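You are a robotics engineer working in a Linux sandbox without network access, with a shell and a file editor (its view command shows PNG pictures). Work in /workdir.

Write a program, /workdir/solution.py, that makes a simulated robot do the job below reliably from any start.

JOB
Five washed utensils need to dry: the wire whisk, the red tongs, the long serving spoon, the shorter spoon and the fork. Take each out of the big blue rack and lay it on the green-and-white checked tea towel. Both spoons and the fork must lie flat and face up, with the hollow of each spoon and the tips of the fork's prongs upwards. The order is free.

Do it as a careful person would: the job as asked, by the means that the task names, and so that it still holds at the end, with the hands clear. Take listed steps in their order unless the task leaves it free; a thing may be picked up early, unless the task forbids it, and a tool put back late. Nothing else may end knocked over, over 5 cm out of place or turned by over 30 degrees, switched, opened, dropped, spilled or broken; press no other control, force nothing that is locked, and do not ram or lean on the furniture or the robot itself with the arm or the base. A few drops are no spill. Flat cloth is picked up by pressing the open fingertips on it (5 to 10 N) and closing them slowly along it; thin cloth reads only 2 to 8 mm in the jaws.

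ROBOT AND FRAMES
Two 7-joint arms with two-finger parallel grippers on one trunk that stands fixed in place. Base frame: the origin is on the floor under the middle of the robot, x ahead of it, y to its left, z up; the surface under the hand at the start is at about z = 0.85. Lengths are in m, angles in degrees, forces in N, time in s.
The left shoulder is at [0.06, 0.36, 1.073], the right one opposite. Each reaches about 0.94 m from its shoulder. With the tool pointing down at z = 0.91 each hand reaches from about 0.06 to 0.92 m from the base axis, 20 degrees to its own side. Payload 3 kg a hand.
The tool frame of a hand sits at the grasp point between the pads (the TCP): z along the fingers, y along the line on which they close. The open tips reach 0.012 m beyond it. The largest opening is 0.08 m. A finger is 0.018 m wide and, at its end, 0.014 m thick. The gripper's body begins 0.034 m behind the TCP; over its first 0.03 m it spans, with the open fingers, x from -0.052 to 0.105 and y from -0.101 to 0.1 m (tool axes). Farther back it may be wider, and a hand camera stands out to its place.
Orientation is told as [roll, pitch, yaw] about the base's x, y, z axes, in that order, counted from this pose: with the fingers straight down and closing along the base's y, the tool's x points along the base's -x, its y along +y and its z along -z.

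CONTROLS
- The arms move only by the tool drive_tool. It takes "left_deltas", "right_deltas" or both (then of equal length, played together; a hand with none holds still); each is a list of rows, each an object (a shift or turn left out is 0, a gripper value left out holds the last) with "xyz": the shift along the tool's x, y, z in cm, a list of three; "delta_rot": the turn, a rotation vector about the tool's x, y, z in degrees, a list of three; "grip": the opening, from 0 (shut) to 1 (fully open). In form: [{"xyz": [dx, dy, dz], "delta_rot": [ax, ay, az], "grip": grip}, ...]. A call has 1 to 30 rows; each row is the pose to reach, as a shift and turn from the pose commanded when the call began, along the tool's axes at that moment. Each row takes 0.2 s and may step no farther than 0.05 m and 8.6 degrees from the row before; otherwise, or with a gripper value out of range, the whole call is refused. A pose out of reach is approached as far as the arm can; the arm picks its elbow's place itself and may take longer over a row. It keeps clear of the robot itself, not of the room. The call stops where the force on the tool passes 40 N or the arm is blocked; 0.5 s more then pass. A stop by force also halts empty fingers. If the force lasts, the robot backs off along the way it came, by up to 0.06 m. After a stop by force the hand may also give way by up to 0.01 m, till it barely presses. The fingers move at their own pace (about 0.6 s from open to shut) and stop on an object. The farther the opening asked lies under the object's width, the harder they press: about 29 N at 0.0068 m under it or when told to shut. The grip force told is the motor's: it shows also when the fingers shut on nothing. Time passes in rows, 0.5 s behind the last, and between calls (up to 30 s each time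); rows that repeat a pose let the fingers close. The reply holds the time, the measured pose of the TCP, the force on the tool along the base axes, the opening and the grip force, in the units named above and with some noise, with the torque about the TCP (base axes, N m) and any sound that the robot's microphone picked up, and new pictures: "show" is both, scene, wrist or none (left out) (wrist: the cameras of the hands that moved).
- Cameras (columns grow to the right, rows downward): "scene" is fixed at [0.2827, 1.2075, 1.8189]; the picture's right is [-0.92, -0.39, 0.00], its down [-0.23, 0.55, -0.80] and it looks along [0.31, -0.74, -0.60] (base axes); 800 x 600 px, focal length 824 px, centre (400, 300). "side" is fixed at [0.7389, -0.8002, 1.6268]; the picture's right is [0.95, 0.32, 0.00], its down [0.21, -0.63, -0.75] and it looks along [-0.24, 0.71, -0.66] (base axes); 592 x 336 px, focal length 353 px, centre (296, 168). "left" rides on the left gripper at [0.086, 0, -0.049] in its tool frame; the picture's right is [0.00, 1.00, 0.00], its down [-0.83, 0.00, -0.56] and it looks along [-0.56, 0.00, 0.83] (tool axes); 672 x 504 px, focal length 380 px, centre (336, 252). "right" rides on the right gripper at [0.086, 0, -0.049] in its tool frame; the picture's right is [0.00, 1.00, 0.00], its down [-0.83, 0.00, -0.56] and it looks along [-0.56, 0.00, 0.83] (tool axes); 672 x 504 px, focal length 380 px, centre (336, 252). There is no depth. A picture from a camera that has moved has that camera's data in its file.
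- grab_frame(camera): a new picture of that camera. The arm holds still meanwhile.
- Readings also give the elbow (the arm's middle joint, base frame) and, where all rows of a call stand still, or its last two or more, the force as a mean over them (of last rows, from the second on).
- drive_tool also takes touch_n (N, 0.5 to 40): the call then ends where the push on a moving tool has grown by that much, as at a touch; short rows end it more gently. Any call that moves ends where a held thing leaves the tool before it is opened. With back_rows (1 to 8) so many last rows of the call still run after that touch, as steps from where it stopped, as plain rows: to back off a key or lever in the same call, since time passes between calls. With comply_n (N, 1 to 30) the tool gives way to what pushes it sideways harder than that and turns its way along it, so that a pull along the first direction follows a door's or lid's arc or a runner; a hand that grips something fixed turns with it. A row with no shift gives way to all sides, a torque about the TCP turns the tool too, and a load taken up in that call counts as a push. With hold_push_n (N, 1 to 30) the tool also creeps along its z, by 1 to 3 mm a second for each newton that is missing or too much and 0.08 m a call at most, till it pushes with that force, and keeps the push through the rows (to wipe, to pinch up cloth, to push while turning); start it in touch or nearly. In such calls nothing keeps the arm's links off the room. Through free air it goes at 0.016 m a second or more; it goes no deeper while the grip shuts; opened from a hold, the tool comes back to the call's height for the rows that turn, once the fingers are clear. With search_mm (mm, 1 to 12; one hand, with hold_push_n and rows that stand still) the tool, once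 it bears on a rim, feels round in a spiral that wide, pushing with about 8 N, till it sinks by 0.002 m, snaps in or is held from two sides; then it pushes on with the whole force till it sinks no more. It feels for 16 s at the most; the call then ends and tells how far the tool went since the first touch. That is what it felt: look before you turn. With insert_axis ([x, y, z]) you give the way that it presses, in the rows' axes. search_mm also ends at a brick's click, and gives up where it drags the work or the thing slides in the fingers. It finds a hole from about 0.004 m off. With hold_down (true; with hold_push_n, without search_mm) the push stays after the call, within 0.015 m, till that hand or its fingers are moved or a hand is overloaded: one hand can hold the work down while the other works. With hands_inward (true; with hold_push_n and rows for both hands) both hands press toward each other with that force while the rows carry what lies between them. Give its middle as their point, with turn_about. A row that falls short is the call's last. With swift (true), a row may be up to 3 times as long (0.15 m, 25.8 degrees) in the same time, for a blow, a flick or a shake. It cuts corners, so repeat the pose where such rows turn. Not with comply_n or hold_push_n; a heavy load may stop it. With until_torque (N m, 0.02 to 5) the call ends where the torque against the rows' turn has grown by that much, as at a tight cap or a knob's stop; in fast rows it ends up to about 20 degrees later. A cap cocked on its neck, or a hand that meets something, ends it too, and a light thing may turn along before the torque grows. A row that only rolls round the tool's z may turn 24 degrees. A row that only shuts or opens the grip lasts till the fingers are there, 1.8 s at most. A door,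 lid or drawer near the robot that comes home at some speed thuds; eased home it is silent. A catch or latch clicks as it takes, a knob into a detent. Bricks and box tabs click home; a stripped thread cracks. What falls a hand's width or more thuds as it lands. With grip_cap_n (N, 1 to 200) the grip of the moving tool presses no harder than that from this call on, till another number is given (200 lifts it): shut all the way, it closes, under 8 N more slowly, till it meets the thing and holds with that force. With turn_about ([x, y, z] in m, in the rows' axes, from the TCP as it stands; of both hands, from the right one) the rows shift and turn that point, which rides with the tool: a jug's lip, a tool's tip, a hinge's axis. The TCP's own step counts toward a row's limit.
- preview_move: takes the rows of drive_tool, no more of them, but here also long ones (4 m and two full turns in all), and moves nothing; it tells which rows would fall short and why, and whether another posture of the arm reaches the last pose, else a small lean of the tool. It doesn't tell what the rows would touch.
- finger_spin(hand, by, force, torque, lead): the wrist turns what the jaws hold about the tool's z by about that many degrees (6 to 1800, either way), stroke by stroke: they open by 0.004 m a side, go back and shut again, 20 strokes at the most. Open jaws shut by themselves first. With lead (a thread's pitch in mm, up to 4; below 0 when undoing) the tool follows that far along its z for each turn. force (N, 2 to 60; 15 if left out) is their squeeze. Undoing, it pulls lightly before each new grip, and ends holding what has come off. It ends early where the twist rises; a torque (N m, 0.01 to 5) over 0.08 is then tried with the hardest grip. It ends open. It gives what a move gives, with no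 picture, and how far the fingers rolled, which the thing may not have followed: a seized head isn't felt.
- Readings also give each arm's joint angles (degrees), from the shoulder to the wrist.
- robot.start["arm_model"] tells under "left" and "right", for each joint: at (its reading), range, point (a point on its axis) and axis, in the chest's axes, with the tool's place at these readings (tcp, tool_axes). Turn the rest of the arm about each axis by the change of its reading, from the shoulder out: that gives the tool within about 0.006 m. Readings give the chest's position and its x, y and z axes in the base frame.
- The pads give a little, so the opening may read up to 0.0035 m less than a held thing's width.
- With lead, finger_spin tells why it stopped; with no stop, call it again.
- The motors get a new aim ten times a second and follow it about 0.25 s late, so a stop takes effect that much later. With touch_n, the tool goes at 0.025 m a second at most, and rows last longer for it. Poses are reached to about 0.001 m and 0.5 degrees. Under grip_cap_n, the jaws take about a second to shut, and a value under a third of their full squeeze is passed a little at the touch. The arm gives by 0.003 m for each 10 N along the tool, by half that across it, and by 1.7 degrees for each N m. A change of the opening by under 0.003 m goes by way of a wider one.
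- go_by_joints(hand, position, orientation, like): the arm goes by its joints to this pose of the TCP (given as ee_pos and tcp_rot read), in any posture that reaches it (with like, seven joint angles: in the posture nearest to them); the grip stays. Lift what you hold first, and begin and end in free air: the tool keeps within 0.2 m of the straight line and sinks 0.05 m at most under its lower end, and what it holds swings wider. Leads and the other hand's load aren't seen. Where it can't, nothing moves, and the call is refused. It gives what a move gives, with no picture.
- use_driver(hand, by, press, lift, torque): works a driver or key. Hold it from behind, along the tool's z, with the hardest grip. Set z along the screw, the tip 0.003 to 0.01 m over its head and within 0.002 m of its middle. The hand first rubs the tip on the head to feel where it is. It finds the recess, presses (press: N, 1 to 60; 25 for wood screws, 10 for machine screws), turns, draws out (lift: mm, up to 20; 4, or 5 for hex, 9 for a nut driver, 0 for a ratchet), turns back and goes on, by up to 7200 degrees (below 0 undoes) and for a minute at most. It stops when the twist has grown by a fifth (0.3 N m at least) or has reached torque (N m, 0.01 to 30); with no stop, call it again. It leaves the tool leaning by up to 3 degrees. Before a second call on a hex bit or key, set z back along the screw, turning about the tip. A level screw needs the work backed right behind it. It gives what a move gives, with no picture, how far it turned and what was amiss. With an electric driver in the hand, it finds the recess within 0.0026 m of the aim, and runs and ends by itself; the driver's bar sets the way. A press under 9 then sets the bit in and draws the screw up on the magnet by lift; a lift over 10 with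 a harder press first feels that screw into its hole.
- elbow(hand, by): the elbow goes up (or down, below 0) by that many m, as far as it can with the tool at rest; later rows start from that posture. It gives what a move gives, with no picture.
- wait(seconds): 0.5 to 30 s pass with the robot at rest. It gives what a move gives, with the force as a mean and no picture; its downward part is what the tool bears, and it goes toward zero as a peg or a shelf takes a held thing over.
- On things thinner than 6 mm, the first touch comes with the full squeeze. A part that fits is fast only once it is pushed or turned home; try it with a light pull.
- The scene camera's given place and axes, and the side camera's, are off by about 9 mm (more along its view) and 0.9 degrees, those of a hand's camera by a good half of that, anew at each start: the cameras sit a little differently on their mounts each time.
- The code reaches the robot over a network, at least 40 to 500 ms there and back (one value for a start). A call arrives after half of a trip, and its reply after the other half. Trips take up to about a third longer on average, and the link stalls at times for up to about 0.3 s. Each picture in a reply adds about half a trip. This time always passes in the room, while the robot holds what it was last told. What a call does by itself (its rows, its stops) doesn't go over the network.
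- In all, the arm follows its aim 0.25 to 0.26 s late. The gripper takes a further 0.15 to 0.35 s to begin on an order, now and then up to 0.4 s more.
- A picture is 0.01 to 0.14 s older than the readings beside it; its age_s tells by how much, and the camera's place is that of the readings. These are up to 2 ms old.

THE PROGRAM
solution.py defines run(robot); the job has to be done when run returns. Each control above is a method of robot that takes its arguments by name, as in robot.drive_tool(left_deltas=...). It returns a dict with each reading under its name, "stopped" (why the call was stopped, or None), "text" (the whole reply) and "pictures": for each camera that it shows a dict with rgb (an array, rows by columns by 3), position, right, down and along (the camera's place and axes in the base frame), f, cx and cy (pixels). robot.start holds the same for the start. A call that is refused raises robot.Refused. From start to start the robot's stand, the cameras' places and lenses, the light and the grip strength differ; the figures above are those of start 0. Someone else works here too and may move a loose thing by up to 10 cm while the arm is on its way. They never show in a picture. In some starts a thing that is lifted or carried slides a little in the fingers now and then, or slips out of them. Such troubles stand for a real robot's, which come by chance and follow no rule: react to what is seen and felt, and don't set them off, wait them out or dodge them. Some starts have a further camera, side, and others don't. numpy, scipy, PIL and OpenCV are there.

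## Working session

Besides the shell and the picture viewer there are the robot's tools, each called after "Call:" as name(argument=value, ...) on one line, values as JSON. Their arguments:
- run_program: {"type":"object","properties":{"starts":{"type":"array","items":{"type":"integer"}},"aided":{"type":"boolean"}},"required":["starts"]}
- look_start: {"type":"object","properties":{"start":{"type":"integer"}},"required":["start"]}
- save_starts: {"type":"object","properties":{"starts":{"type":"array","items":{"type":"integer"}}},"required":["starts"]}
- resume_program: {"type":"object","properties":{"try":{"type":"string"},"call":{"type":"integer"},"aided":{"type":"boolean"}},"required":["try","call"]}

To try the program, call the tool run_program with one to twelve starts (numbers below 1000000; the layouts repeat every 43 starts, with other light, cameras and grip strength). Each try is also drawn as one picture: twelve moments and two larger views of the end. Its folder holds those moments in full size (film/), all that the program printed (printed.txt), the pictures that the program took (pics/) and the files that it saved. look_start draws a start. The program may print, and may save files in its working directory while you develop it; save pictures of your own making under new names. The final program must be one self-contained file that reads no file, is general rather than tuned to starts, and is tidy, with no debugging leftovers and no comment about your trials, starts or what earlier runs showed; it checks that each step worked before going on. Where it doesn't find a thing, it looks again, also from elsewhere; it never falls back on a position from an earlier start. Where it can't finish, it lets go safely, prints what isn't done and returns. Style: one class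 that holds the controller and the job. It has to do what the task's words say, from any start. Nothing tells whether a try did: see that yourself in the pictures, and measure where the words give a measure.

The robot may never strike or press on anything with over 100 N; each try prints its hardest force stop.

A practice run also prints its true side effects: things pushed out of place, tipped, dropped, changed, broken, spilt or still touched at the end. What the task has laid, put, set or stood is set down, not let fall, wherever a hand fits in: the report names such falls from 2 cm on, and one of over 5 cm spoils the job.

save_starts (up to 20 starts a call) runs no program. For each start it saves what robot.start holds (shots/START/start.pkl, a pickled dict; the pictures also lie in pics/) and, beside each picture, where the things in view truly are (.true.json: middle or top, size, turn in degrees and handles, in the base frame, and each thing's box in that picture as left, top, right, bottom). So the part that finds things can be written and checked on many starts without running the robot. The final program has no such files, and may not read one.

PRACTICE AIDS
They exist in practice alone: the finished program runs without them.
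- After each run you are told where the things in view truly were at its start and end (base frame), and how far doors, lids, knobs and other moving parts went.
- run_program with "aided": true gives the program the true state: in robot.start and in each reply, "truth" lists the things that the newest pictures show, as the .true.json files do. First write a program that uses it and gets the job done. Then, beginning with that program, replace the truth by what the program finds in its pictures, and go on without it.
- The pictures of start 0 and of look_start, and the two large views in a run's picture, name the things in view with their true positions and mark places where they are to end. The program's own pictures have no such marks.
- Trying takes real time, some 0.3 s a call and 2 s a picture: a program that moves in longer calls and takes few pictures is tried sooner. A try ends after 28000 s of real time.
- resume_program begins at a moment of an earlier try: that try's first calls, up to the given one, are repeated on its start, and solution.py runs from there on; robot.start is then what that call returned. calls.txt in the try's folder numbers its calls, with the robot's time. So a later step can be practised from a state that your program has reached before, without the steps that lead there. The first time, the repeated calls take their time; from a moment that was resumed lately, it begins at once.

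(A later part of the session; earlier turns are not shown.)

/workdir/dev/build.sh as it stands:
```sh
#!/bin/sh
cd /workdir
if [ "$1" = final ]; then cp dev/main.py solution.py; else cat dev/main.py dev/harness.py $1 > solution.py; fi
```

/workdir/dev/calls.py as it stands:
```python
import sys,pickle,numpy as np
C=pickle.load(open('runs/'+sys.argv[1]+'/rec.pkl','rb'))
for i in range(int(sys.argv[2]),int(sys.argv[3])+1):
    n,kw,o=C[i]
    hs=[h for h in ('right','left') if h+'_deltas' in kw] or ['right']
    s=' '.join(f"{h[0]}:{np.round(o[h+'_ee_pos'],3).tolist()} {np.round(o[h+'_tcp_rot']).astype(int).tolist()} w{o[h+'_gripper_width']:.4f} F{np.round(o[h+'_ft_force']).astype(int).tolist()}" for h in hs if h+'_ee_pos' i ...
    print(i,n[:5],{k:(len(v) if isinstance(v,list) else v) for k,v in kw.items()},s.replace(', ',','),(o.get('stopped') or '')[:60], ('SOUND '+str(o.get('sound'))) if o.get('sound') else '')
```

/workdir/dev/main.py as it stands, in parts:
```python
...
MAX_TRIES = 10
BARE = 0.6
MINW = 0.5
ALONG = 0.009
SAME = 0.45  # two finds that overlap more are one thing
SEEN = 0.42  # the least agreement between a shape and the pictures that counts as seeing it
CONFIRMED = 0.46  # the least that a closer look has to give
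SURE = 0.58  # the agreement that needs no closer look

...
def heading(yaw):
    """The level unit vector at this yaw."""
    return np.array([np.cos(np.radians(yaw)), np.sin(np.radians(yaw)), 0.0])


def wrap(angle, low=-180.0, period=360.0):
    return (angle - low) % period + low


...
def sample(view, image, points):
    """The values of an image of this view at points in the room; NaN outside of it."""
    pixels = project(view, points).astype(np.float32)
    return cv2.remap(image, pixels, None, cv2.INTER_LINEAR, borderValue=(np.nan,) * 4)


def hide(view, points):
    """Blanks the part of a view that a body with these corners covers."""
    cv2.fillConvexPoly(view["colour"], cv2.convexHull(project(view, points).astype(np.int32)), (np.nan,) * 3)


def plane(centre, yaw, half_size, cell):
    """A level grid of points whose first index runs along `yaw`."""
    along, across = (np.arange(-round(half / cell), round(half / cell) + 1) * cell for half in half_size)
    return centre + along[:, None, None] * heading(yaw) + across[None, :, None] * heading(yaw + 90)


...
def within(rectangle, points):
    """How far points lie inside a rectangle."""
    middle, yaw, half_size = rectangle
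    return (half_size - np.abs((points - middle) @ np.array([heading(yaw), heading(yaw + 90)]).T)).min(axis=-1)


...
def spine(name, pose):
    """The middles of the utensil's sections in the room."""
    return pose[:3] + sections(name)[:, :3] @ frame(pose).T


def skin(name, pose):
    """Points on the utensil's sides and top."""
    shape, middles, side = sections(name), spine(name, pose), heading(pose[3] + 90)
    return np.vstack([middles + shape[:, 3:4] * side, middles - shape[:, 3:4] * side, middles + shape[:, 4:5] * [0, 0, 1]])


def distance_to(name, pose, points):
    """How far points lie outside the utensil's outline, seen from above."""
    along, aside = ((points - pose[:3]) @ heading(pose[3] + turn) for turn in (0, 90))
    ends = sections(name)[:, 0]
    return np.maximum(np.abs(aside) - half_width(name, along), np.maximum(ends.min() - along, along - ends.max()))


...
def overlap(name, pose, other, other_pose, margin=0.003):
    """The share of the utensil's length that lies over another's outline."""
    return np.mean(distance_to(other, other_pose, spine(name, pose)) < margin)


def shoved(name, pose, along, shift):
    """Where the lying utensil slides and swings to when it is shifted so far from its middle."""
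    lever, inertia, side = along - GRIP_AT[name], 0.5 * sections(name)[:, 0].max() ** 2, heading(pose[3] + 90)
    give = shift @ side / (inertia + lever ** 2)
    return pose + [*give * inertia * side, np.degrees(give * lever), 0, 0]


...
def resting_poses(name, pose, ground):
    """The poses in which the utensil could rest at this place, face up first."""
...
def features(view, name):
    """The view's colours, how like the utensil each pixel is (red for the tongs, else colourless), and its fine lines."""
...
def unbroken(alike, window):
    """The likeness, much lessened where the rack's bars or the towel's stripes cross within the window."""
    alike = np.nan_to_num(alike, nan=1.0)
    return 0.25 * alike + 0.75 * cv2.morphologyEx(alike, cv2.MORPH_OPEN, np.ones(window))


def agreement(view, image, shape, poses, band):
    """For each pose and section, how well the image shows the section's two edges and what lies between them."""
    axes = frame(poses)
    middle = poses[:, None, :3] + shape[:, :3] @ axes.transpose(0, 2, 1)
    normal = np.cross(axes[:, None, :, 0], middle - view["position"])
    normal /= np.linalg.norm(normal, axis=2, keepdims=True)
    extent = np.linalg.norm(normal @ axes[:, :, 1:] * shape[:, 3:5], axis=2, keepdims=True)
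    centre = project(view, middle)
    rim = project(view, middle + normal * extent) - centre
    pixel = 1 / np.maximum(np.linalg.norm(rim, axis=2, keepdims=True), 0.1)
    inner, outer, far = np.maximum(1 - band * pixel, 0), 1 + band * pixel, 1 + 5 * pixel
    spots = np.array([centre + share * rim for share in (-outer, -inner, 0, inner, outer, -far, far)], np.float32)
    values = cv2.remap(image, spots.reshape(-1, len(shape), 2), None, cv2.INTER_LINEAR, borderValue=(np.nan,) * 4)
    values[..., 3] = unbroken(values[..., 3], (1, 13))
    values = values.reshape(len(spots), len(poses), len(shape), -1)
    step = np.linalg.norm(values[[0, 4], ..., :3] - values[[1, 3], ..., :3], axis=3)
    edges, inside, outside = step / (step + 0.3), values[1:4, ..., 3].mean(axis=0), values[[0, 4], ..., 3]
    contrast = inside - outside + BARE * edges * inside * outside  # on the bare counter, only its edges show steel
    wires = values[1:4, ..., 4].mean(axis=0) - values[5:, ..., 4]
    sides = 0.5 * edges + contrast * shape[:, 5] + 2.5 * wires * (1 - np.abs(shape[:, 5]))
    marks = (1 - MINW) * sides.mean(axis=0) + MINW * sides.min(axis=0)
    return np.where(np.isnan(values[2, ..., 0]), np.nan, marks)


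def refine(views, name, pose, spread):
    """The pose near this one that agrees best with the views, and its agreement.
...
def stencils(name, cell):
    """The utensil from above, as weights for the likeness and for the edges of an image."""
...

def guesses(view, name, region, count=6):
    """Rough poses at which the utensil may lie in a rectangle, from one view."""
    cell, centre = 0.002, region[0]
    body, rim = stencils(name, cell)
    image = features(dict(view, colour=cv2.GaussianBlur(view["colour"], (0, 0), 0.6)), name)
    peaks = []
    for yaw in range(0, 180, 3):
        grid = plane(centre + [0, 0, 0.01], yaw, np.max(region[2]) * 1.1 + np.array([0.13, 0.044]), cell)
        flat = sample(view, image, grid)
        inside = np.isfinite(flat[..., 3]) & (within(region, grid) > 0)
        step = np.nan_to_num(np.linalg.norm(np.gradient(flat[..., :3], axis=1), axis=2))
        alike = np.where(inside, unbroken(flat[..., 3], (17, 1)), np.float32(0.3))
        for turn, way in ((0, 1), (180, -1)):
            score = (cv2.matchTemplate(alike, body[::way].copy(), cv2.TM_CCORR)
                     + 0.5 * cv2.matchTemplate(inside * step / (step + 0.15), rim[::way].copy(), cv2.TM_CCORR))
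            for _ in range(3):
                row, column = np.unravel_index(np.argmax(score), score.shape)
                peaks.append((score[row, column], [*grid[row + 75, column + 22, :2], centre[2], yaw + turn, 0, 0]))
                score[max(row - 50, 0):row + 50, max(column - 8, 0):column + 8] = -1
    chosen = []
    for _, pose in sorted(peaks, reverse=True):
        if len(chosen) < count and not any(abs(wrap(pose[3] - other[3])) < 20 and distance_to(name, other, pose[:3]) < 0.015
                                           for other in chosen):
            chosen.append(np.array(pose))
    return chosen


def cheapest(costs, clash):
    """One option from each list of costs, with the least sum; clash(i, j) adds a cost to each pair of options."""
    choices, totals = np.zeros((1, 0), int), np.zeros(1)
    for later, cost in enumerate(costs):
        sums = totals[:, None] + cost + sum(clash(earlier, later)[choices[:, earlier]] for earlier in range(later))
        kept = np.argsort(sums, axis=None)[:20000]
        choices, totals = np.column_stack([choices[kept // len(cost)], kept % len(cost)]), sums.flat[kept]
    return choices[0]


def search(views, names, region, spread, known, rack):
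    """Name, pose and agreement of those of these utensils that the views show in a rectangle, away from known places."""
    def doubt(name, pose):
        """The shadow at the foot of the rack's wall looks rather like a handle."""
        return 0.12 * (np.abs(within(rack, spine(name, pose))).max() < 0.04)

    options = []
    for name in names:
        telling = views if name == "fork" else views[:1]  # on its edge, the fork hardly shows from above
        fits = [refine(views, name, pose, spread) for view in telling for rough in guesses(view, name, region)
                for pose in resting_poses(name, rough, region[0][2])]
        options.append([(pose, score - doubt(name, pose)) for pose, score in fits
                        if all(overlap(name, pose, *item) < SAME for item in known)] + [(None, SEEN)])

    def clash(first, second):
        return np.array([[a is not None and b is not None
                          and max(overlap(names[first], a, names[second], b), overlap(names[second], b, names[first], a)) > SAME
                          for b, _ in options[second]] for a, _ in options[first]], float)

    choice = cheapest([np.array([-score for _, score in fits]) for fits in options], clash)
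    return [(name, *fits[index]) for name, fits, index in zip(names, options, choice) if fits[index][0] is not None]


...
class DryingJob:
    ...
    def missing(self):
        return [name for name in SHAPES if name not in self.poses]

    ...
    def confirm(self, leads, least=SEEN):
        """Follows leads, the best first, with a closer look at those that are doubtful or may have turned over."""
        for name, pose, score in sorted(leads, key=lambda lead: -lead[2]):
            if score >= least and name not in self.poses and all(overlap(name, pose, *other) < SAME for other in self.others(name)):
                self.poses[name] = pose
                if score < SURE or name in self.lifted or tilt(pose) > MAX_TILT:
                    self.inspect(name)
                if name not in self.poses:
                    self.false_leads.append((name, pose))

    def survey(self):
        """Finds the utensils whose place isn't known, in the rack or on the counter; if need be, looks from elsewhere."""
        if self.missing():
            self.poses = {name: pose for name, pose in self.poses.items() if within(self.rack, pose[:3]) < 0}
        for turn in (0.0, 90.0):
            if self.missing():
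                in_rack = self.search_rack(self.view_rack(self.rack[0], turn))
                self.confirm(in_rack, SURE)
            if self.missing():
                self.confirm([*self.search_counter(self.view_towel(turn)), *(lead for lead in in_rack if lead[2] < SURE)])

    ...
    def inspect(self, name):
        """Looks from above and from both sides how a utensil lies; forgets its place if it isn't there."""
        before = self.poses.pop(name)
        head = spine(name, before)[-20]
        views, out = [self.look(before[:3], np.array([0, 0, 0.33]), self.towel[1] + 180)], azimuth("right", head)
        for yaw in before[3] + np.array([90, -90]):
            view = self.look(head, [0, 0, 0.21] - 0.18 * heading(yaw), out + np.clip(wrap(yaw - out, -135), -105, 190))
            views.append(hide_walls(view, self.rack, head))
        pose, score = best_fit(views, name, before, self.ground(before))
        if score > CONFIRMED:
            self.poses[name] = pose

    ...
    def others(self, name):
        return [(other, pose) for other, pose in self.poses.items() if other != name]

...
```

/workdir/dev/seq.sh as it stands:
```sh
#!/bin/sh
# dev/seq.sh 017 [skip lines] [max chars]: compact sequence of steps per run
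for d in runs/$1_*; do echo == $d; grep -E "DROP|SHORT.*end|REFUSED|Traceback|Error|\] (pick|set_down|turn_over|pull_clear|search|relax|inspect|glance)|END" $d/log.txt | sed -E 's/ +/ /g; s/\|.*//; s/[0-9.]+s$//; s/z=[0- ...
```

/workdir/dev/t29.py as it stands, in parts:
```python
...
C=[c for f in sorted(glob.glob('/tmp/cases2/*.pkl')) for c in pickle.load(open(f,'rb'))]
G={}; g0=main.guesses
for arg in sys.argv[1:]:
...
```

```bash
cd /workdir; cp dev/main.py dev/main_v7a.py; python3 - <<'E'
import re
s=open('dev/main.py').read()
def rep(a,b,n=1):
    global s
    assert s.count(a)==n,(a,s.count(a))
    s=s.replace(a,b)
rep('''BARE = 0.6
MINW = 0.5
ALONG = 0.009
''','')
rep('SURE = 0.58','SURE = 0.66')
rep('BARE * edges','0.6 * edges')
rep('marks = (1 - MINW) * sides.mean(axis=0) + MINW * sides.min(axis=0)','marks = (sides.mean(axis=0) + sides.min(axis=0)) / 2')
rep('(ALONG, ','(0.009, ',2)
rep('''def shoved(name''','''def is_same(name, pose, other, other_pose):
    """Whether two finds lie so much along each other that they must be one thing."""
    parallel = (heading(pose[3]) @ heading(other_pose[3])) ** 2
    return parallel * max(overlap(name, pose, other, other_pose), overlap(other, other_pose, name, pose)) > SAME


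def doubt(name, pose, rack):
    """What to take off the agreement along the rack's wall, where the shadow at its foot looks rather like a handle."""
    return 0.12 * (np.abs(within(rack, spine(name, pose))).max() < 0.04)


def shoved(name''')
a=s.index('def guesses(view'); b=s.index('def cheapest(')
s=s[:a]+'''def peaks(view, name, region):
    """The places in a rectangle where one view looks most like the utensil, as rough poses, the best first."""
    cell, centre = 0.002, region[0]
    body, rim = stencils(name, cell)
    image = features(dict(view, colour=cv2.GaussianBlur(view["colour"], (0, 0), 0.6)), name)
    found = []
    for yaw in range(0, 180, 3):
        grid = plane(centre + [0, 0, 0.01], yaw, np.max(region[2]) * 1.1 + np.array([0.13, 0.044]), cell)
        flat = sample(view, image, grid)
        inside = np.isfinite(flat[..., 3]) & (within(region, grid) > 0)
        step = np.nan_to_num(np.linalg.norm(np.gradient(flat[..., :3], axis=1), axis=2))
        alike = np.where(inside, unbroken(flat[..., 3], (17, 1)), np.float32(0.3))
        for turn, way in ((0, 1), (180, -1)):
            score = (cv2.matchTemplate(alike, body[::way].copy(), cv2.TM_CCORR)
                     + 0.5 * cv2.matchTemplate(inside * step / (step + 0.15), rim[::way].copy(), cv2.TM_CCORR))
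            for _ in range(3):
                row, column = np.unravel_index(np.argmax(score), score.shape)
                found.append((score[row, column], [*grid[row + 75, column + 22, :2], centre[2], yaw + turn, 0, 0]))
                score[max(row - 50, 0):row + 50, max(column - 8, 0):column + 8] = -1
    return [np.array(pose) for _, pose in sorted(found, reverse=True)]


def distinct(name, poses, count=None):
    """The first so many of these poses that are not about the same as an earlier one."""
    chosen = []
    for pose in poses:
        if len(chosen) != count and not any(abs(wrap(pose[3] - other[3])) < 20 and distance_to(name, other, pose[:3]) < 0.015
                                            for other in chosen):
            chosen.append(pose)
    return chosen


'''+s[b:]
a=s.index('def search(views'); b=s.index('    choice = cheapest([np.array([-score')
s=s[:a]+'''def search(views, names, region, spread, known, rack):
    """Name, pose and agreement of those of these utensils that the views show in a rectangle, away from known places."""
    cleared = [dict(view, colour=view["colour"].copy()) for view in views]
    for view, item in itertools.product(cleared, known):
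        hide(view, skin(*item))
    options = []
    for name in names:
        guesses = distinct(name, [pose for view in cleared for pose in distinct(name, peaks(view, name, region), 7)])
        fits = [refine(views, name, pose, spread) for rough in guesses for pose in resting_poses(name, rough, region[0][2])]
        options.append([(pose, score - doubt(name, pose, rack)) for pose, score in fits
                        if not any(is_same(name, pose, *item) for item in known)] + [(None, SEEN)])

    def clash(first, second):
        return np.array([[a is not None and b is not None and is_same(names[first], a, names[second], b)
                          for b, _ in options[second]] for a, _ in options[first]], float)

'''+s[b:]
rep('''            if score >= least and name not in self.poses and all(overlap(name, pose, *other) < SAME for other in self.others(name)):
''','''            if score >= least and name not in self.poses and not any(is_same(name, pose, *item) for item in self.others(name)):
''')
rep('''        if self.missing():
            self.poses = {name: pose for name, pose in self.poses.items() if within(self.rack, pose[:3]) < 0}
''','''        if self.missing():
            self.poses = {name: pose for name, pose in self.poses.items() if within(self.rack, pose[:3]) < 0}
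            self.false_leads = []
''')
rep('''        if score > CONFIRMED:
''','''        if score - doubt(name, pose, self.rack) > CONFIRMED:
''')
open('dev/main.py','w').write(s)
E
sed -i 's/G={}; g0=main.guesses//' dev/t29.py; sed -i 's/pull_clear/nudge|make_room/' dev/seq.sh
OMP_NUM_THREADS=1 nohup python3 dev/t29.py "dict()" > /tmp/b.txt 2>&1 &
dev/build.sh
```

```text
(no output)
```

Call:
run_program(starts=[30,34,35,36,37,38], aided=true)

```text
start 30: the program ran to its end; ended at 455 s after 228 calls; force stops 0; side effects: none; picture: runs/022_start30/film.png
truly, at the start (base frame, m): whisk middle [0.63, -0.33, 0.89], turned -90.0 degrees; checked tea towel middle [0.474, 0.15, 0.858]; tongs middle [0.575, -0.325, 0.878], turned -90.0 degrees; serving spoon middle [0.49, -0.33, 0.874], turned -90.0 degrees; spoon middle [0.42, -0.33, 0.872], turned -90.0 degrees; fork middle [0.35, -0.33, 0.874], turned -90.0 degrees; blue cup rack middle [0.49, -0.35, 0.901], turned -90.0 degrees; tumbler middle [0.79, 0.2, 0.896], turned -90.0 degrees; mug middle [0.83, 0.352, 0.897], turned -90.0 degrees; milk pan middle [0.63, 0.59, 0.899], turned 90.0 degrees; espresso cup middle [0.78, 0.05, 0.878], turned -110.0 degrees
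truly, at the end (base frame, m): whisk middle [0.482, 0.004, 0.877], turned -175.0 degrees; checked tea towel middle [0.475, 0.148, 0.856]; tongs middle [0.468, 0.177, 0.868], turned 6.0 degrees; serving spoon middle [0.476, 0.056, 0.863], turned 6.0 degrees; spoon middle [0.421, 0.294, 0.86], turned 6.0 degrees; fork middle [0.424, 0.258, 0.862], turned -174.0 degrees; blue cup rack middle [0.49, -0.35, 0.901], turned -90.0 degrees; tea-stained mug middle [0.562, 0.71, 0.897], turned 85.0 degrees
truly, parts that move: middle bench drawer slides from 0 (shut) to 400 (open) mm: 0 at the start, 0 to 0 on the way, 0 at the end; spray bottle trigger turns from 0 (shut) to 20 (open) degrees: -0 at the start, -0 to -0 on the way, -0 at the end
All five utensils lie on the towel.

start 34: the program ran to its end; ended at 486 s after 229 calls; force stops 0; side effects: none; picture: runs/022_start34/film.png
truly, at the start (base frame, m): whisk middle [0.63, -0.43, 0.89], turned -90.0 degrees; checked tea towel middle [0.474, 0.05, 0.858]; tongs middle [0.575, -0.425, 0.878], turned -90.0 degrees; serving spoon middle [0.49, -0.43, 0.874], turned -90.0 degrees; spoon middle [0.42, -0.43, 0.872], turned -90.0 degrees; fork middle [0.35, -0.43, 0.874], turned -90.0 degrees; blue cup rack middle [0.49, -0.45, 0.901], turned -90.0 degrees; middle bench drawer middle [0.418, 0.06, 0.713], slid to 0.0 (shut 0.0, open 0.4)
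truly, at the end (base frame, m): whisk middle [0.48, -0.09, 0.877], turned -175.0 degrees; checked tea towel middle [0.475, 0.047, 0.856]; tongs middle [0.466, 0.073, 0.867], turned 6.0 degrees; serving spoon middle [0.451, 0.209, 0.862], turned 6.0 degrees; spoon middle [0.426, 0.165, 0.86], turned -174.0 degrees; fork middle [0.451, -0.044, 0.863], turned -174.0 degrees; blue cup rack middle [0.49, -0.45, 0.901], turned -90.0 degrees; tea-stained mug middle [0.562, 0.61, 0.897], turned 85.0 degrees
truly, parts that move: middle bench drawer slides from 0 (shut) to 400 (open) mm: 0 at the start, 0 to 0 on the way, 0 at the end; right bench drawer slides from 0 (shut) to 400 (open) mm: 0 at the start, 0 to 0 on the way, 0 at the end; spray bottle trigger turns from 0 (shut) to 20 (open) degrees: -0 at the start, -0 to -0 on the way, -0 at the end; left bench drawer slides from 0 (shut) to 400 (open) mm: 0 at the start, 0 to 0 on the way, 0 at the end
All five utensils lie on the towel.

start 35: the program ran to its end; ended at 1306 s after 602 calls; force stops 1, the hardest at 40 N; side effects: none; picture: runs/022_start35/film.png
truly, at the start (base frame, m): whisk middle [0.63, -0.43, 0.89], turned -90.0 degrees; checked tea towel middle [0.474, 0.05, 0.858]; tongs middle [0.575, -0.425, 0.878], turned -90.0 degrees; serving spoon middle [0.49, -0.43, 0.874], turned -90.0 degrees; spoon middle [0.42, -0.43, 0.872], turned -90.0 degrees; fork middle [0.35, -0.43, 0.874], turned -90.0 degrees; blue cup rack middle [0.49, -0.45, 0.901], turned -90.0 degrees; tumbler middle [0.79, 0.1, 0.896], turned -90.0 degrees; espresso cup middle [0.78, -0.05, 0.878], turned -110.0 degrees; mug middle [0.83, 0.252, 0.897], turned -90.0 degrees; milk pan middle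 [0.63, 0.49, 0.899], turned 90.0 degrees; wine glass middle [0.84, -0.16, 0.952], turned -90.0 degrees
truly, at the end (base frame, m): whisk middle [0.484, -0.09, 0.877], turned -172.0 degrees; checked tea towel middle [0.473, 0.044, 0.856]; tongs middle [0.458, 0.131, 0.867], turned 8.0 degrees; serving spoon middle [0.456, 0.171, 0.863], turned -174.0 degrees; spoon middle [0.415, 0.216, 0.861], turned 6.0 degrees; fork middle [0.508, -0.039, 0.863], turned 6.0 degrees; blue cup rack middle [0.49, -0.45, 0.901], turned -90.0 degrees; tea-stained mug middle [0.562, 0.61, 0.897], turned 85.0 degrees
truly, parts that move: middle bench drawer slides from 0 (shut) to 400 (open) mm: 0 at the start, 0 to 0 on the way, 0 at the end; right bench drawer slides from 0 (shut) to 400 (open) mm: 0 at the start, 0 to 0 on the way, 0 at the end; spray bottle trigger turns from 0 (shut) to 20 (open) degrees: -0 at the start, -0 to -0 on the way, -0 at the end; left bench drawer slides from 0 (shut) to 400 (open) mm: 0 at the start, 0 to 0 on the way, 0 at the end
All five utensils lie on the towel.

start 36: the program ran to its end; ended at 426 s after 223 calls; force stops 0; side effects: none; picture: runs/022_start36/film.png
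truly, at the start (base frame, m): whisk middle [0.63, -0.43, 0.89], turned -90.0 degrees; checked tea towel middle [0.474, 0.05, 0.858]; tongs middle [0.575, -0.425, 0.878], turned -90.0 degrees; serving spoon middle [0.49, -0.43, 0.874], turned -90.0 degrees; spoon middle [0.42, -0.43, 0.872], turned -90.0 degrees; fork middle [0.35, -0.43, 0.874], turned -90.0 degrees; blue cup rack middle [0.49, -0.45, 0.901], turned -90.0 degrees; tumbler middle [0.79, 0.1, 0.896], turned -90.0 degrees; espresso cup middle [0.78, -0.05, 0.878], turned -110.0 degrees; saucer middle [0.825, -0.576, 0.879], turned -89.0 degrees; saucer middle [0.825, -0.575, 0.872], turned -78.0 degrees; saucer middle [0.825, -0.575, 0.866], turned -93.0 degrees; saucer middle [0.825, -0.575, 0.86], turned -75.0 degrees; right bench drawer middle [0.418, -0.433, 0.713], slid to 0.0 (shut 0.0, open 0.4); wine glass middle [0.84, -0.16, 0.952], turned -90.0 degrees
truly, at the end (base frame, m): whisk middle [0.486, -0.089, 0.878], turned -174.0 degrees; checked tea towel middle [0.473, 0.05, 0.856]; tongs middle [0.484, 0.081, 0.866], turned 7.0 degrees; serving spoon middle [0.482, -0.039, 0.862], turned 7.0 degrees; spoon middle [0.424, 0.197, 0.861], turned 6.0 degrees; fork middle [0.426, 0.163, 0.863], turned -173.0 degrees; blue cup rack middle [0.49, -0.45, 0.901], turned -90.0 degrees; tea-stained mug middle [0.562, 0.61, 0.897], turned 85.0 degrees
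truly, parts that move: right bench drawer slides from 0 (shut) to 400 (open) mm: 0 at the start, 0 to 0 on the way, 0 at the end; middle bench drawer slides from 0 (shut) to 400 (open) mm: 0 at the start, 0 to 0 on the way, 0 at the end; spray bottle trigger turns from 0 (shut) to 20 (open) degrees: -0 at the start, -0 to -0 on the way, -0 at the end; left bench drawer slides from 0 (shut) to 400 (open) mm: 0 at the start, 0 to 0 on the way, 0 at the end
All five utensils lie on the towel.

start 37: the program ran to its end; ended at 650 s after 335 calls; force stops 0; side effects: none; picture: runs/022_start37/film.png
truly, at the start (base frame, m): whisk middle [0.63, -0.43, 0.89], turned -90.0 degrees; checked tea towel middle [0.474, 0.05, 0.858]; tongs middle [0.575, -0.425, 0.878], turned -90.0 degrees; serving spoon middle [0.49, -0.43, 0.874], turned -90.0 degrees; spoon middle [0.42, -0.43, 0.872], turned -90.0 degrees; fork middle [0.35, -0.43, 0.874], turned -90.0 degrees; blue cup rack middle [0.49, -0.45, 0.901], turned -90.0 degrees; tumbler middle [0.79, 0.1, 0.896], turned -90.0 degrees; mug middle [0.83, 0.252, 0.897], turned -90.0 degrees; milk pan middle [0.63, 0.49, 0.899], turned 90.0 degrees; espresso cup middle [0.78, -0.05, 0.878], turned -110.0 degrees; right bench drawer middle [0.418, -0.433, 0.713], slid to 0.0 (shut 0.0, open 0.4)
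truly, at the end (base frame, m): whisk middle [0.482, -0.09, 0.872], turned -178.0 degrees; checked tea towel middle [0.474, 0.049, 0.856]; tongs middle [0.469, 0.076, 0.867], turned 7.0 degrees; serving spoon middle [0.481, -0.041, 0.862], turned 6.0 degrees; spoon middle [0.425, 0.199, 0.86], turned -171.0 degrees; fork middle [0.487, 0.17, 0.863], turned 6.0 degrees; blue cup rack middle [0.49, -0.45, 0.901], turned -90.0 degrees; tea-stained mug middle [0.562, 0.61, 0.897], turned 85.0 degrees
truly, parts that move: right bench drawer slides from 0 (shut) to 400 (open) mm: 0 at the start, 0 to 0 on the way, 0 at the end; middle bench drawer slides from 0 (shut) to 400 (open) mm: 0 at the start, 0 to 0 on the way, 0 at the end; spray bottle trigger turns from 0 (shut) to 20 (open) degrees: -0 at the start, -0 to -0 on the way, -0 at the end; left bench drawer slides from 0 (shut) to 400 (open) mm: 0 at the start, 0 to 0 on the way, 0 at the end; table lamp switch turns from -5 (shut) to 5 (open) degrees: 5 at the start, 5 to 5 on the way, 5 at the end
All five utensils lie on the towel.

start 38: the program ran to its end; ended at 470 s after 218 calls; force stops 0; side effects: none; picture: runs/022_start38/film.png
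truly, at the start (base frame, m): whisk middle [0.63, -0.43, 0.89], turned -90.0 degrees; checked tea towel middle [0.474, 0.05, 0.858]; tongs middle [0.575, -0.425, 0.878], turned -90.0 degrees; serving spoon middle [0.49, -0.43, 0.874], turned -90.0 degrees; spoon middle [0.42, -0.43, 0.872], turned -90.0 degrees; fork middle [0.35, -0.43, 0.874], turned -90.0 degrees; blue cup rack middle [0.49, -0.45, 0.901], turned -90.0 degrees; tumbler middle [0.79, 0.1, 0.896], turned -90.0 degrees; espresso cup middle [0.78, -0.05, 0.878], turned -110.0 degrees
truly, at the end (base frame, m): whisk middle [0.484, -0.093, 0.877], turned -174.0 degrees; checked tea towel middle [0.473, 0.049, 0.856]; tongs middle [0.485, 0.076, 0.866], turned 7.0 degrees; serving spoon middle [0.454, 0.206, 0.862], turned 6.0 degrees; spoon middle [0.425, 0.164, 0.86], turned -174.0 degrees; fork middle [0.452, -0.047, 0.863], turned -174.0 degrees; blue cup rack middle [0.49, -0.45, 0.901], turned -90.0 degrees; tea-stained mug middle [0.562, 0.61, 0.897], turned 85.0 degrees
truly, parts that move: middle bench drawer slides from 0 (shut) to 400 (open) mm: 0 at the start, 0 to 0 on the way, 0 at the end; right bench drawer slides from 0 (shut) to 400 (open) mm: 0 at the start, 0 to 0 on the way, 0 at the end; spray bottle trigger turns from 0 (shut) to 20 (open) degrees: -0 at the start, -0 to -0 on the way, -0 at the end
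All five utensils lie on the towel.
```

```bash
cd /workdir; cp dev/main.py dev/main_v7.py; cat /tmp/b.txt; dev/seq.sh 022 2 2400
```

```text
dict() 83 hit, quartiles [0.71 0.76 0.86 0.92] 14_3:259spIt142=0.51 14_3:158foIt99=0.58 14_13:145foIt0=0.6 14_13:249spIt149=0.61 17_22:146foIt99=0.64 17_22:114foIt99=0.65 14_16:280spIt177=0.7 14_16:334spIt177=0.7 854s
  missed 14_16:234seOt17=0.65 14_16:246seOt17=0.5 14_3:111foIt99=0.5 14_3:271spIt142=0.49 14_3:332spIt14=0.49 14_3:344spIt14=0.44 19_34:201seOt172=0.67
   38 false 14_16:352spOt177=0.65 14_16:298spOt177=0.65 14_3:204seOt3=0.64 14_3:164foOt99=0.62 14_3:152seOt14=0.62 14_3:265spOt142=0.59 17_22:131foOt99=0.58 14_3:338spOt14=0.58 19_34:152seIt172=0.53 15_19:330seIt179=0.53
== runs/022_start30
55 set tongs right True;58 glance tongs done ;63 pick fork -1 None w799 ;70 search fork:0.98 SV:1.00 whisk:0.96 spoon:0.94 ;82 pick fork -1 -0.008 -1 w067 ;97 set fork right True;100 glance fork done ;112 pick SV 1 0.012 1 w086 ;126 set SV right True;129 glance SV done ;142 pick whisk -1 -0.045 -1 w193 ;157 set whisk right True;160 glance whisk done ;172 pick spoon 1 0 1 w059 ;186 set spoon right True;189 glance spoon done ;195 glance tongs done ;204 insp fork done ;213 insp SV done ;217 glance whisk done ;227 insp spoon done ;228 END clock 455.3 cpu 75 {'tongs': 1, 'fork': 1, 'SV': 2, 'whisk': 0, 'spoon': 2};

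== runs/022_start34
54 set tongs right True;57 glance tongs done ;62 pick fork -1 None w801 ;69 search fork:1.02 SV:1.01 whisk:0.93 spoon:0.99 ;81 pick fork -1 -0.008 -1 w069 ;96 set fork right True;99 glance fork done ;111 pick SV 1 0.012 1 w088 ;125 set SV right True;128 glance SV done ;141 pick whisk -1 -0.045 -1 w195 ;156 set whisk right True;159 glance whisk done ;172 pick spoon -1 0 -1 w068 ;187 set spoon right True;190 glance spoon done ;196 glance tongs done ;206 insp fork done ;215 insp SV done ;219 glance whisk done ;228 insp spoon done ;229 END clock 486.1 cpu 76 {'tongs': 1, 'fork': 1, 'SV': 1, 'whisk': 0, 'spoon': 3};

== runs/022_start35
55 set tongs right True;58 glance tongs done ;70 pick fork 1 -0.008 1 w071 ;84 set fork right True;87 glance fork done ;100 pick SV -1 0.012 -1 w092 ;109 search SV:0.87 whisk:0.90 spoon:0.98 ;118 insp SV waiting ;131 pick SV -1 0.012 -1 w088 ;153 search SV:0.88 whisk:0.88 spoon:0.93 ;154 SHORT row 12 row 12: joint 3, 7 at its end; short by 0.006 m and 4.0 deg;159 relax right None w800 ;168 insp SV waiting ;181 pick SV -1 -0.045 -1 w135 ;194 turn_over SV -1 False w023 ;211 search SV:0.82 whisk:0.88 spoon:0.96 ;220 insp SV waiting ;233 pick whisk -1 -0.045 -1 w200 ;241 search SV:0.83 whisk:0.90 spoon:0.95 ;250 insp whisk waiting ;259 insp SV waiting ;272 pick whisk -1 -0.045 -1 w201 ;287 set whisk right True;290 glance whisk done ;302 pick spoon 1 0 1 w062 ;316 set spoon right True;319 glance spoon done ;332 pick SV -1 -0.045 -1 w132 ;345 turn_over SV -1 False w136 ;361 search SV:0.69 ;370 insp SV waiting ;383 pick SV -1 None w000 ;389 search SV:0.69 ;398 insp SV waiting ;409 pick SV -1 -0.045 -1 w142 ;422 turn_over SV -1 False w137 ;438 search SV:0.70 ;447 insp SV waiting ;452 nudge SV 0.105 False None w000 ;459 search SV:0.69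 ;468 insp SV waiting ;479 pick SV -1 -0.045 -1 w138 ;492 turn_over SV -1 False w132 ;508 search SV:0.68 ;517 insp SV waiting ;528 pick SV -1 0.012 -1 w088 ;543 set SV right True;546 glance SV done ;552 glance tongs done ;561 insp fork done ;571 insp SV done ;588 insp SV done ;591 glance whisk done ;600 insp spoon done ;602 END clock 1305.7 cpu 180 {'tongs': 0, 'fork': 1, 'SV': 13, 'whisk': 36, 'spoon': 7};

== runs/022_start36
54 set tongs right True;57 glance tongs done ;70 pick fork -1 -0.008 -1 w071 ;85 set fork right True;88 glance fork done ;100 pick SV 1 0.012 1 w085 ;114 set SV right True;117 glance SV done ;130 pick whisk -1 -0.045 -1 w192 ;145 set whisk right True;148 glance whisk done ;160 pick spoon 1 0 1 w064 ;174 set spoon right True;177 glance spoon done ;183 glance tongs done ;192 insp fork done ;199 SHORT row 19 row 19: joint 1 at its end; short by 0.011 m and 9.0 degree;202 SHORT row 1 row 1: joint 1 at its end; short by 0.024 m and 0.0 degrees;205 relax right None w802 ;208 insp SV done ;212 glance whisk done ;221 insp spoon done ;223 END clock 425.9 cpu 53 {'tongs': 0, 'fork': 2, 'SV': 2, 'whisk': 1, 'spoon': 3};

== runs/022_start37
54 set tongs right True;57 glance tongs done ;69 pick fork 1 -0.008 1 w071 ;83 set fork right True;86 glance fork done ;98 pick SV 1 0.012 1 w086 ;112 set SV right True;115 glance SV done ;128 pick whisk -1 None w000 ;134 search whisk:1.03 spoon:0.92 ;143 insp whisk waiting ;156 pick spoon -1 0 -1 w070 ;166 search whisk:1.01 spoon:0.92 ;175 insp whisk waiting ;184 insp spoon waiting ;188 pick spoon -1 None w804 ;195 search whisk:1.02 spoon:0.90 ;204 insp whisk waiting ;213 insp spoon waiting ;225 pick spoon -1 0 -1 w063 ;239 set spoon right True;242 glance spoon done ;249 nudge whisk 0.045 False None w000 ;256 search whisk:0.88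 ;265 insp whisk waiting ;278 pick whisk -1 -0.045 -1 w199 ;293 set whisk right True;296 glance whisk done ;302 glance tongs done ;311 insp fork done ;321 insp SV done ;325 glance whisk done ;334 insp spoon done ;335 END clock 650.0 cpu 96 {'tongs': 1, 'fork': 3, 'SV': 2, 'whisk': 72, 'spoon': 1};

== runs/022_start38
54 set tongs right True;57 glance tongs done ;70 pick fork -1 -0.008 -1 w070 ;85 set fork right True;88 glance fork done ;100 pick SV 1 0.012 1 w090 ;114 set SV right True;117 glance SV done ;130 pick whisk -1 -0.045 -1 w197 ;145 set whisk right True;148 glance whisk done ;161 pick spoon -1 0 -1 w071 ;176 set spoon right True;179 glance spoon done ;185 glance tongs done ;195 insp fork done ;204 insp SV done ;208 glance whisk done ;217 insp spoon done ;218 END clock 469.4 cpu 54 {'tongs': 0, 'fork': 0, 'SV': 3, 'whisk': 0, 'spoon': 3};
```

View /workdir/runs/022_start35/film.png

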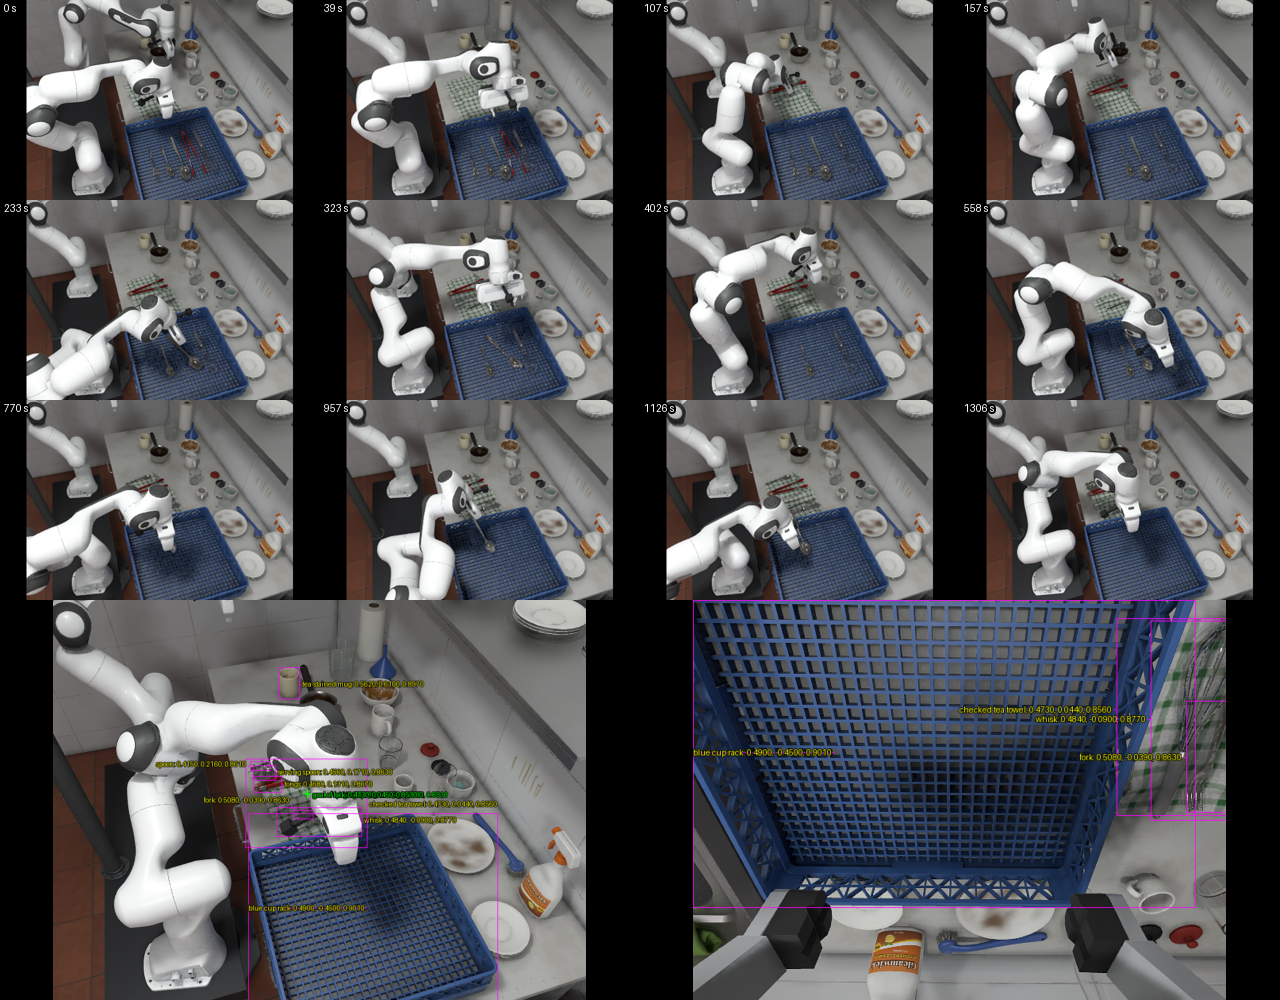

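```bash
cd /workdir; awk -F'[][]' '$2>=168 && $2<=212' runs/022_start35/log.txt | grep -v "fit " | cut -c1-200; python3 dev/calls.py 022_start35 181 204 | cut -c1-220
```

```text
[168] inspect (serving spoon) -> None waiting 1.6s
[168] choose_spot (serving spoon) -> (-1 [0.4544,0.175,0.854,186.5,0.,0.]) z=1.0493 w=0.0800 0.6s
[176]   STOP the force on the tool changed by as  [0.503, -0.3672, 0.8772] [0.2, -1.3, -0.1] 0.0365
[180]   TRUTH serving spoon [0.522, -0.403, 0.873] -61.0 -> [0.522, -0.404, 0.888] -62.0 tilt 173
[181]   TRUTH serving spoon [0.522, -0.404, 0.888] -62.0 -> [0.515, -0.393, 0.985] -62.0 tilt 142
[181] pick (serving spoon -1) -> (-0.045 -1) z=1.0202 w=0.0135 0.5s
[183]   TRUTH serving spoon [0.515, -0.395, 1.114] -62.0 -> [0.554, -0.093, 1.122] 15.0 tilt 155
[184]   TRUTH serving spoon [0.554, -0.093, 1.122] 15.0 -> [0.545, 0.037, 1.149] 44.0 tilt 87
[189]   TRUTH serving spoon [0.552, 0.03, 1.148] 30.0 -> [0.557, 0.019, 1.148] 16.0 tilt 79
[194]   TRUTH serving spoon [0.557, 0.019, 1.148] 16.0 -> [0.437, -0.095, 1.113] -12.0 tilt 95
[194] turn_over (serving spoon -1) -> False z=1.1487 w=0.0023 0.0s
[198]   TRUTH serving spoon [0.51, -0.386, 0.978] -77.0 -> [0.5, -0.404, 0.991] -93.0 tilt 124
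[199]   STOP the force on the tool changed by as  [0.5036, -0.3661, 0.9547] [0.2, -1.1, -0.9] 0.0022
[202]   TRUTH serving spoon [0.503, -0.406, 0.934] -88.0 -> [0.492, -0.391, 0.873] -73.0 tilt 179
[211] search serving spoon:0.82 whisk:0.88 spoon:0.96 | {serving spoon:[0.4917,-0.391,0.8857,283.8,-4.4,180.] whisk:[0.6293,-0.4294,0.8636,270.5,-0.7,0.] spoon:[0.4195,-0.4291,0.8614,269.8,-0.2,0.]}
181 drive {'right_deltas': 5} r:[0.501,-0.368,1.02] [0,15,-62] w0.0135 F[1,-1,-2]  
182 drive {'right_deltas': 3} r:[0.502,-0.37,1.15] [0,15,-62] w0.0135 F[0,0,-1]  
183 drive {'right_deltas': 11} r:[0.52,-0.103,1.15] [0,0,15] w0.0135 F[1,0,-1]  
184 drive {'right_deltas': 11} r:[0.52,-0.001,1.15] [90,0,15] w0.0135 F[0,0,-1]  
185 drive {'left_deltas': 13} l:[0.615,0.16,1.151] [-89,0,-14] w0.0400 F[0,0,1]  
186 drive {'left_deltas': 3} l:[0.59,0.062,1.149] [-90,0,-14] w0.0400 F[0,0,0]  
187 wait {'seconds': 0.5} r:[0.52,-0.002,1.15] [90,0,15] w0.0134 F[0,0,0]  
188 drive {'right_deltas': 1} r:[0.519,0.001,1.15] [90,0,15] w0.0134 F[0,0,0]  
189 drive {'left_deltas': 13, 'touch_n': 4} l:[0.579,0.012,1.151] [-90,0,-14] w0.0400 F[-1,0,0]  
190 drive {'left_deltas': 2} l:[0.578,0.012,1.151] [-90,0,-14] w0.0000 F[0,0,1]  
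191 drive {'left_deltas': 2} l:[0.578,0.012,1.151] [-90,0,-14] w0.0398 F[0,1,0]  
192 drive {'left_deltas': 6} l:[0.598,0.089,1.151] [-90,0,-14] w0.0398 F[-1,0,0]  
193 drive {'left_deltas': 13} l:[0.353,0.551,1.25] [0,0,0] w0.0803 F[0,0,0]  
194 drive {'right_deltas': 13} r:[0.406,-0.09,1.149] [0,0,0] w0.0023 F[0,1,0]  
195 drive {'right_deltas': 1} r:[0.405,-0.09,1.149] [0,0,0] w0.0022 F[0,0,-1]  
196 drive {'right_deltas': 10} r:[0.502,-0.365,1.149] [0,15,-62] w0.0022 F[0,0,-1]  
197 drive {'right_deltas': 3} r:[0.504,-0.364,1.02] [0,15,-62] w0.0023 F[0,2,0]  
198 drive {'right_deltas': 6} r:[0.504,-0.366,1.019] [-30,0,-62] w0.0022 F[0,-1,0]  
199 drive {'right_deltas': 29, 'touch_n': 3} r:[0.504,-0.366,0.955] [-30,0,-62] w0.0022 F[0,-1,-1] stopped in row 24 (right hand): the force on the tool change 
200 wait {'seconds': 0.5} r:[0.503,-0.366,0.955] [-30,0,-62] w0.0022 F[0,-1,0]  
201 drive {'right_deltas': 1} r:[0.504,-0.366,0.958] [-30,0,-62] w0.0022 F[1,0,0]  
202 drive {'right_deltas': 2} r:[0.504,-0.366,0.958] [-30,0,-62] w0.0102 F[0,0,1]  
203 drive {'right_deltas': 2} r:[0.504,-0.366,0.958] [-30,0,-62] w0.0225 F[0,0,-1]  
204 drive {'right_deltas': 4} r:[0.503,-0.366,0.982] [-30,0,-62] w0.0225 F[-1,0,0]  
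```

```bash
cd /workdir; awk -F'[][]' '$2>=319 && $2<=362' runs/022_start35/log.txt | grep -v "fit " | cut -c1-200; python3 dev/calls.py 022_start35 332 355 | cut -c1-220
```

```text
[319] glance (spoon) -> None done 0.1s
[319] choose_spot (serving spoon) -> (-1 [0.4544,0.175,0.854,186.5,0.,0.]) z=1.1019 w=0.0801 0.2s
[327]   STOP the force on the tool changed by as  [0.4816, -0.3539, 0.877] [0.0, 0.0, 0.1] 0.0378
[331]   TRUTH serving spoon [0.493, -0.391, 0.873] -74.0 -> [0.491, -0.391, 0.888] -74.0 tilt 173
[332]   TRUTH serving spoon [0.491, -0.391, 0.888] -74.0 -> [0.489, -0.384, 0.993] -74.0 tilt 150
[332] pick (serving spoon -1) -> (-0.045 -1) z=1.0204 w=0.0132 0.6s
[334]   TRUTH serving spoon [0.49, -0.385, 1.122] -74.0 -> [0.553, -0.094, 1.13] 15.0 tilt 163
[335]   TRUTH serving spoon [0.553, -0.094, 1.13] 15.0 -> [0.549, 0.029, 1.15] 33.0 tilt 87
[345]   TRUTH serving spoon [0.554, 0.019, 1.15] 19.0 -> [0.414, -0.09, 1.102] 3.0 tilt 116
[345] turn_over (serving spoon -1) -> False z=1.1493 w=0.0136 0.0s
[347]   TRUTH serving spoon [0.414, -0.09, 1.102] 3.0 -> [0.48, -0.352, 1.102] -67.0 tilt 101
[348]   STOP the force on the tool passed its lim [0.4787, -0.3549, 1.038] [0.4, -0.7, 2.0] 0.0128
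[350]   STOP the force on the tool changed by as  [0.4789, -0.3547, 1.038] [0.1, -0.2, 0.5] 0.0128
[353]   TRUTH serving spoon [0.479, -0.35, 1.0] -72.0 -> [0.476, -0.331, 0.994] -77.0 tilt 107
[355]   TRUTH serving spoon [0.476, -0.331, 0.994] -77.0 -> [0.449, -0.279, 0.92] -75.0 tilt 159
[361] search serving spoon:0.69 | {serving spoon:[0.4433,-0.2551,0.8805,285.1,-5.7,180.]}
332 drive {'right_deltas': 5} r:[0.481,-0.354,1.02] [0,15,-74] w0.0132 F[0,-1,-2]  
333 drive {'right_deltas': 3} r:[0.482,-0.356,1.15] [0,15,-74] w0.0132 F[0,0,-2]  
334 drive {'right_deltas': 13} r:[0.518,-0.103,1.15] [0,0,15] w0.0132 F[0,0,-1]  
335 drive {'right_deltas': 11} r:[0.52,-0.0,1.151] [90,0,15] w0.0132 F[0,0,-1]  
336 drive {'left_deltas': 13} l:[0.613,0.159,1.151] [-90,0,-14] w0.0400 F[-1,0,1]  
337 drive {'left_deltas': 3} l:[0.589,0.061,1.15] [-90,0,-14] w0.0400 F[0,0,0]  
338 wait {'seconds': 0.5} r:[0.519,-0.001,1.151] [90,0,15] w0.0132 F[0,0,0]  
339 drive {'right_deltas': 1} r:[0.52,0.0,1.15] [90,0,15] w0.0132 F[0,0,-1]  
340 drive {'left_deltas': 13, 'touch_n': 4} l:[0.578,0.014,1.15] [-90,0,-14] w0.0400 F[0,0,0]  
341 drive {'left_deltas': 2} l:[0.578,0.014,1.15] [-90,0,-14] w0.0000 F[0,0,0]  
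342 drive {'left_deltas': 2} l:[0.578,0.014,1.15] [-90,0,-14] w0.0402 F[0,0,0]  
343 drive {'left_deltas': 6} l:[0.597,0.09,1.151] [-90,0,-14] w0.0402 F[0,-1,0]  
344 drive {'left_deltas': 13} l:[0.351,0.552,1.25] [0,0,0] w0.0804 F[0,-1,0]  
345 drive {'right_deltas': 13} r:[0.404,-0.091,1.149] [0,0,0] w0.0136 F[0,0,-2]  
346 drive {'right_deltas': 1} r:[0.404,-0.091,1.149] [0,0,0] w0.0134 F[0,-1,0]  
347 drive {'right_deltas': 11} r:[0.48,-0.355,1.15] [0,15,-74] w0.0134 F[0,0,0]  
348 drive {'right_deltas': 3} r:[0.479,-0.355,1.038] [0,15,-74] w0.0128 F[0,-1,2] stopped in row 3 (right hand): the force on the tool passed  
349 wait {'seconds': 0.5} r:[0.479,-0.355,1.038] [0,15,-74] w0.0128 F[0,0,1]  
350 drive {'right_deltas': 21, 'touch_n': 3} r:[0.479,-0.355,1.038] [0,15,-74] w0.0128 F[0,0,0] stopped in row 2 (right hand): the force on the tool changed 
351 wait {'seconds': 0.5} r:[0.479,-0.355,1.038] [0,15,-74] w0.0128 F[0,0,1]  
352 drive {'right_deltas': 1} r:[0.48,-0.355,1.041] [0,15,-74] w0.0128 F[0,0,0]  
353 drive {'right_deltas': 2} r:[0.48,-0.355,1.041] [0,16,-74] w0.0207 F[0,0,0]  
354 drive {'right_deltas': 2} r:[0.48,-0.355,1.041] [0,15,-74] w0.0326 F[1,0,1]  
355 drive {'right_deltas': 4} r:[0.48,-0.356,1.066] [0,15,-74] w0.0326 F[-1,0,0]  
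```

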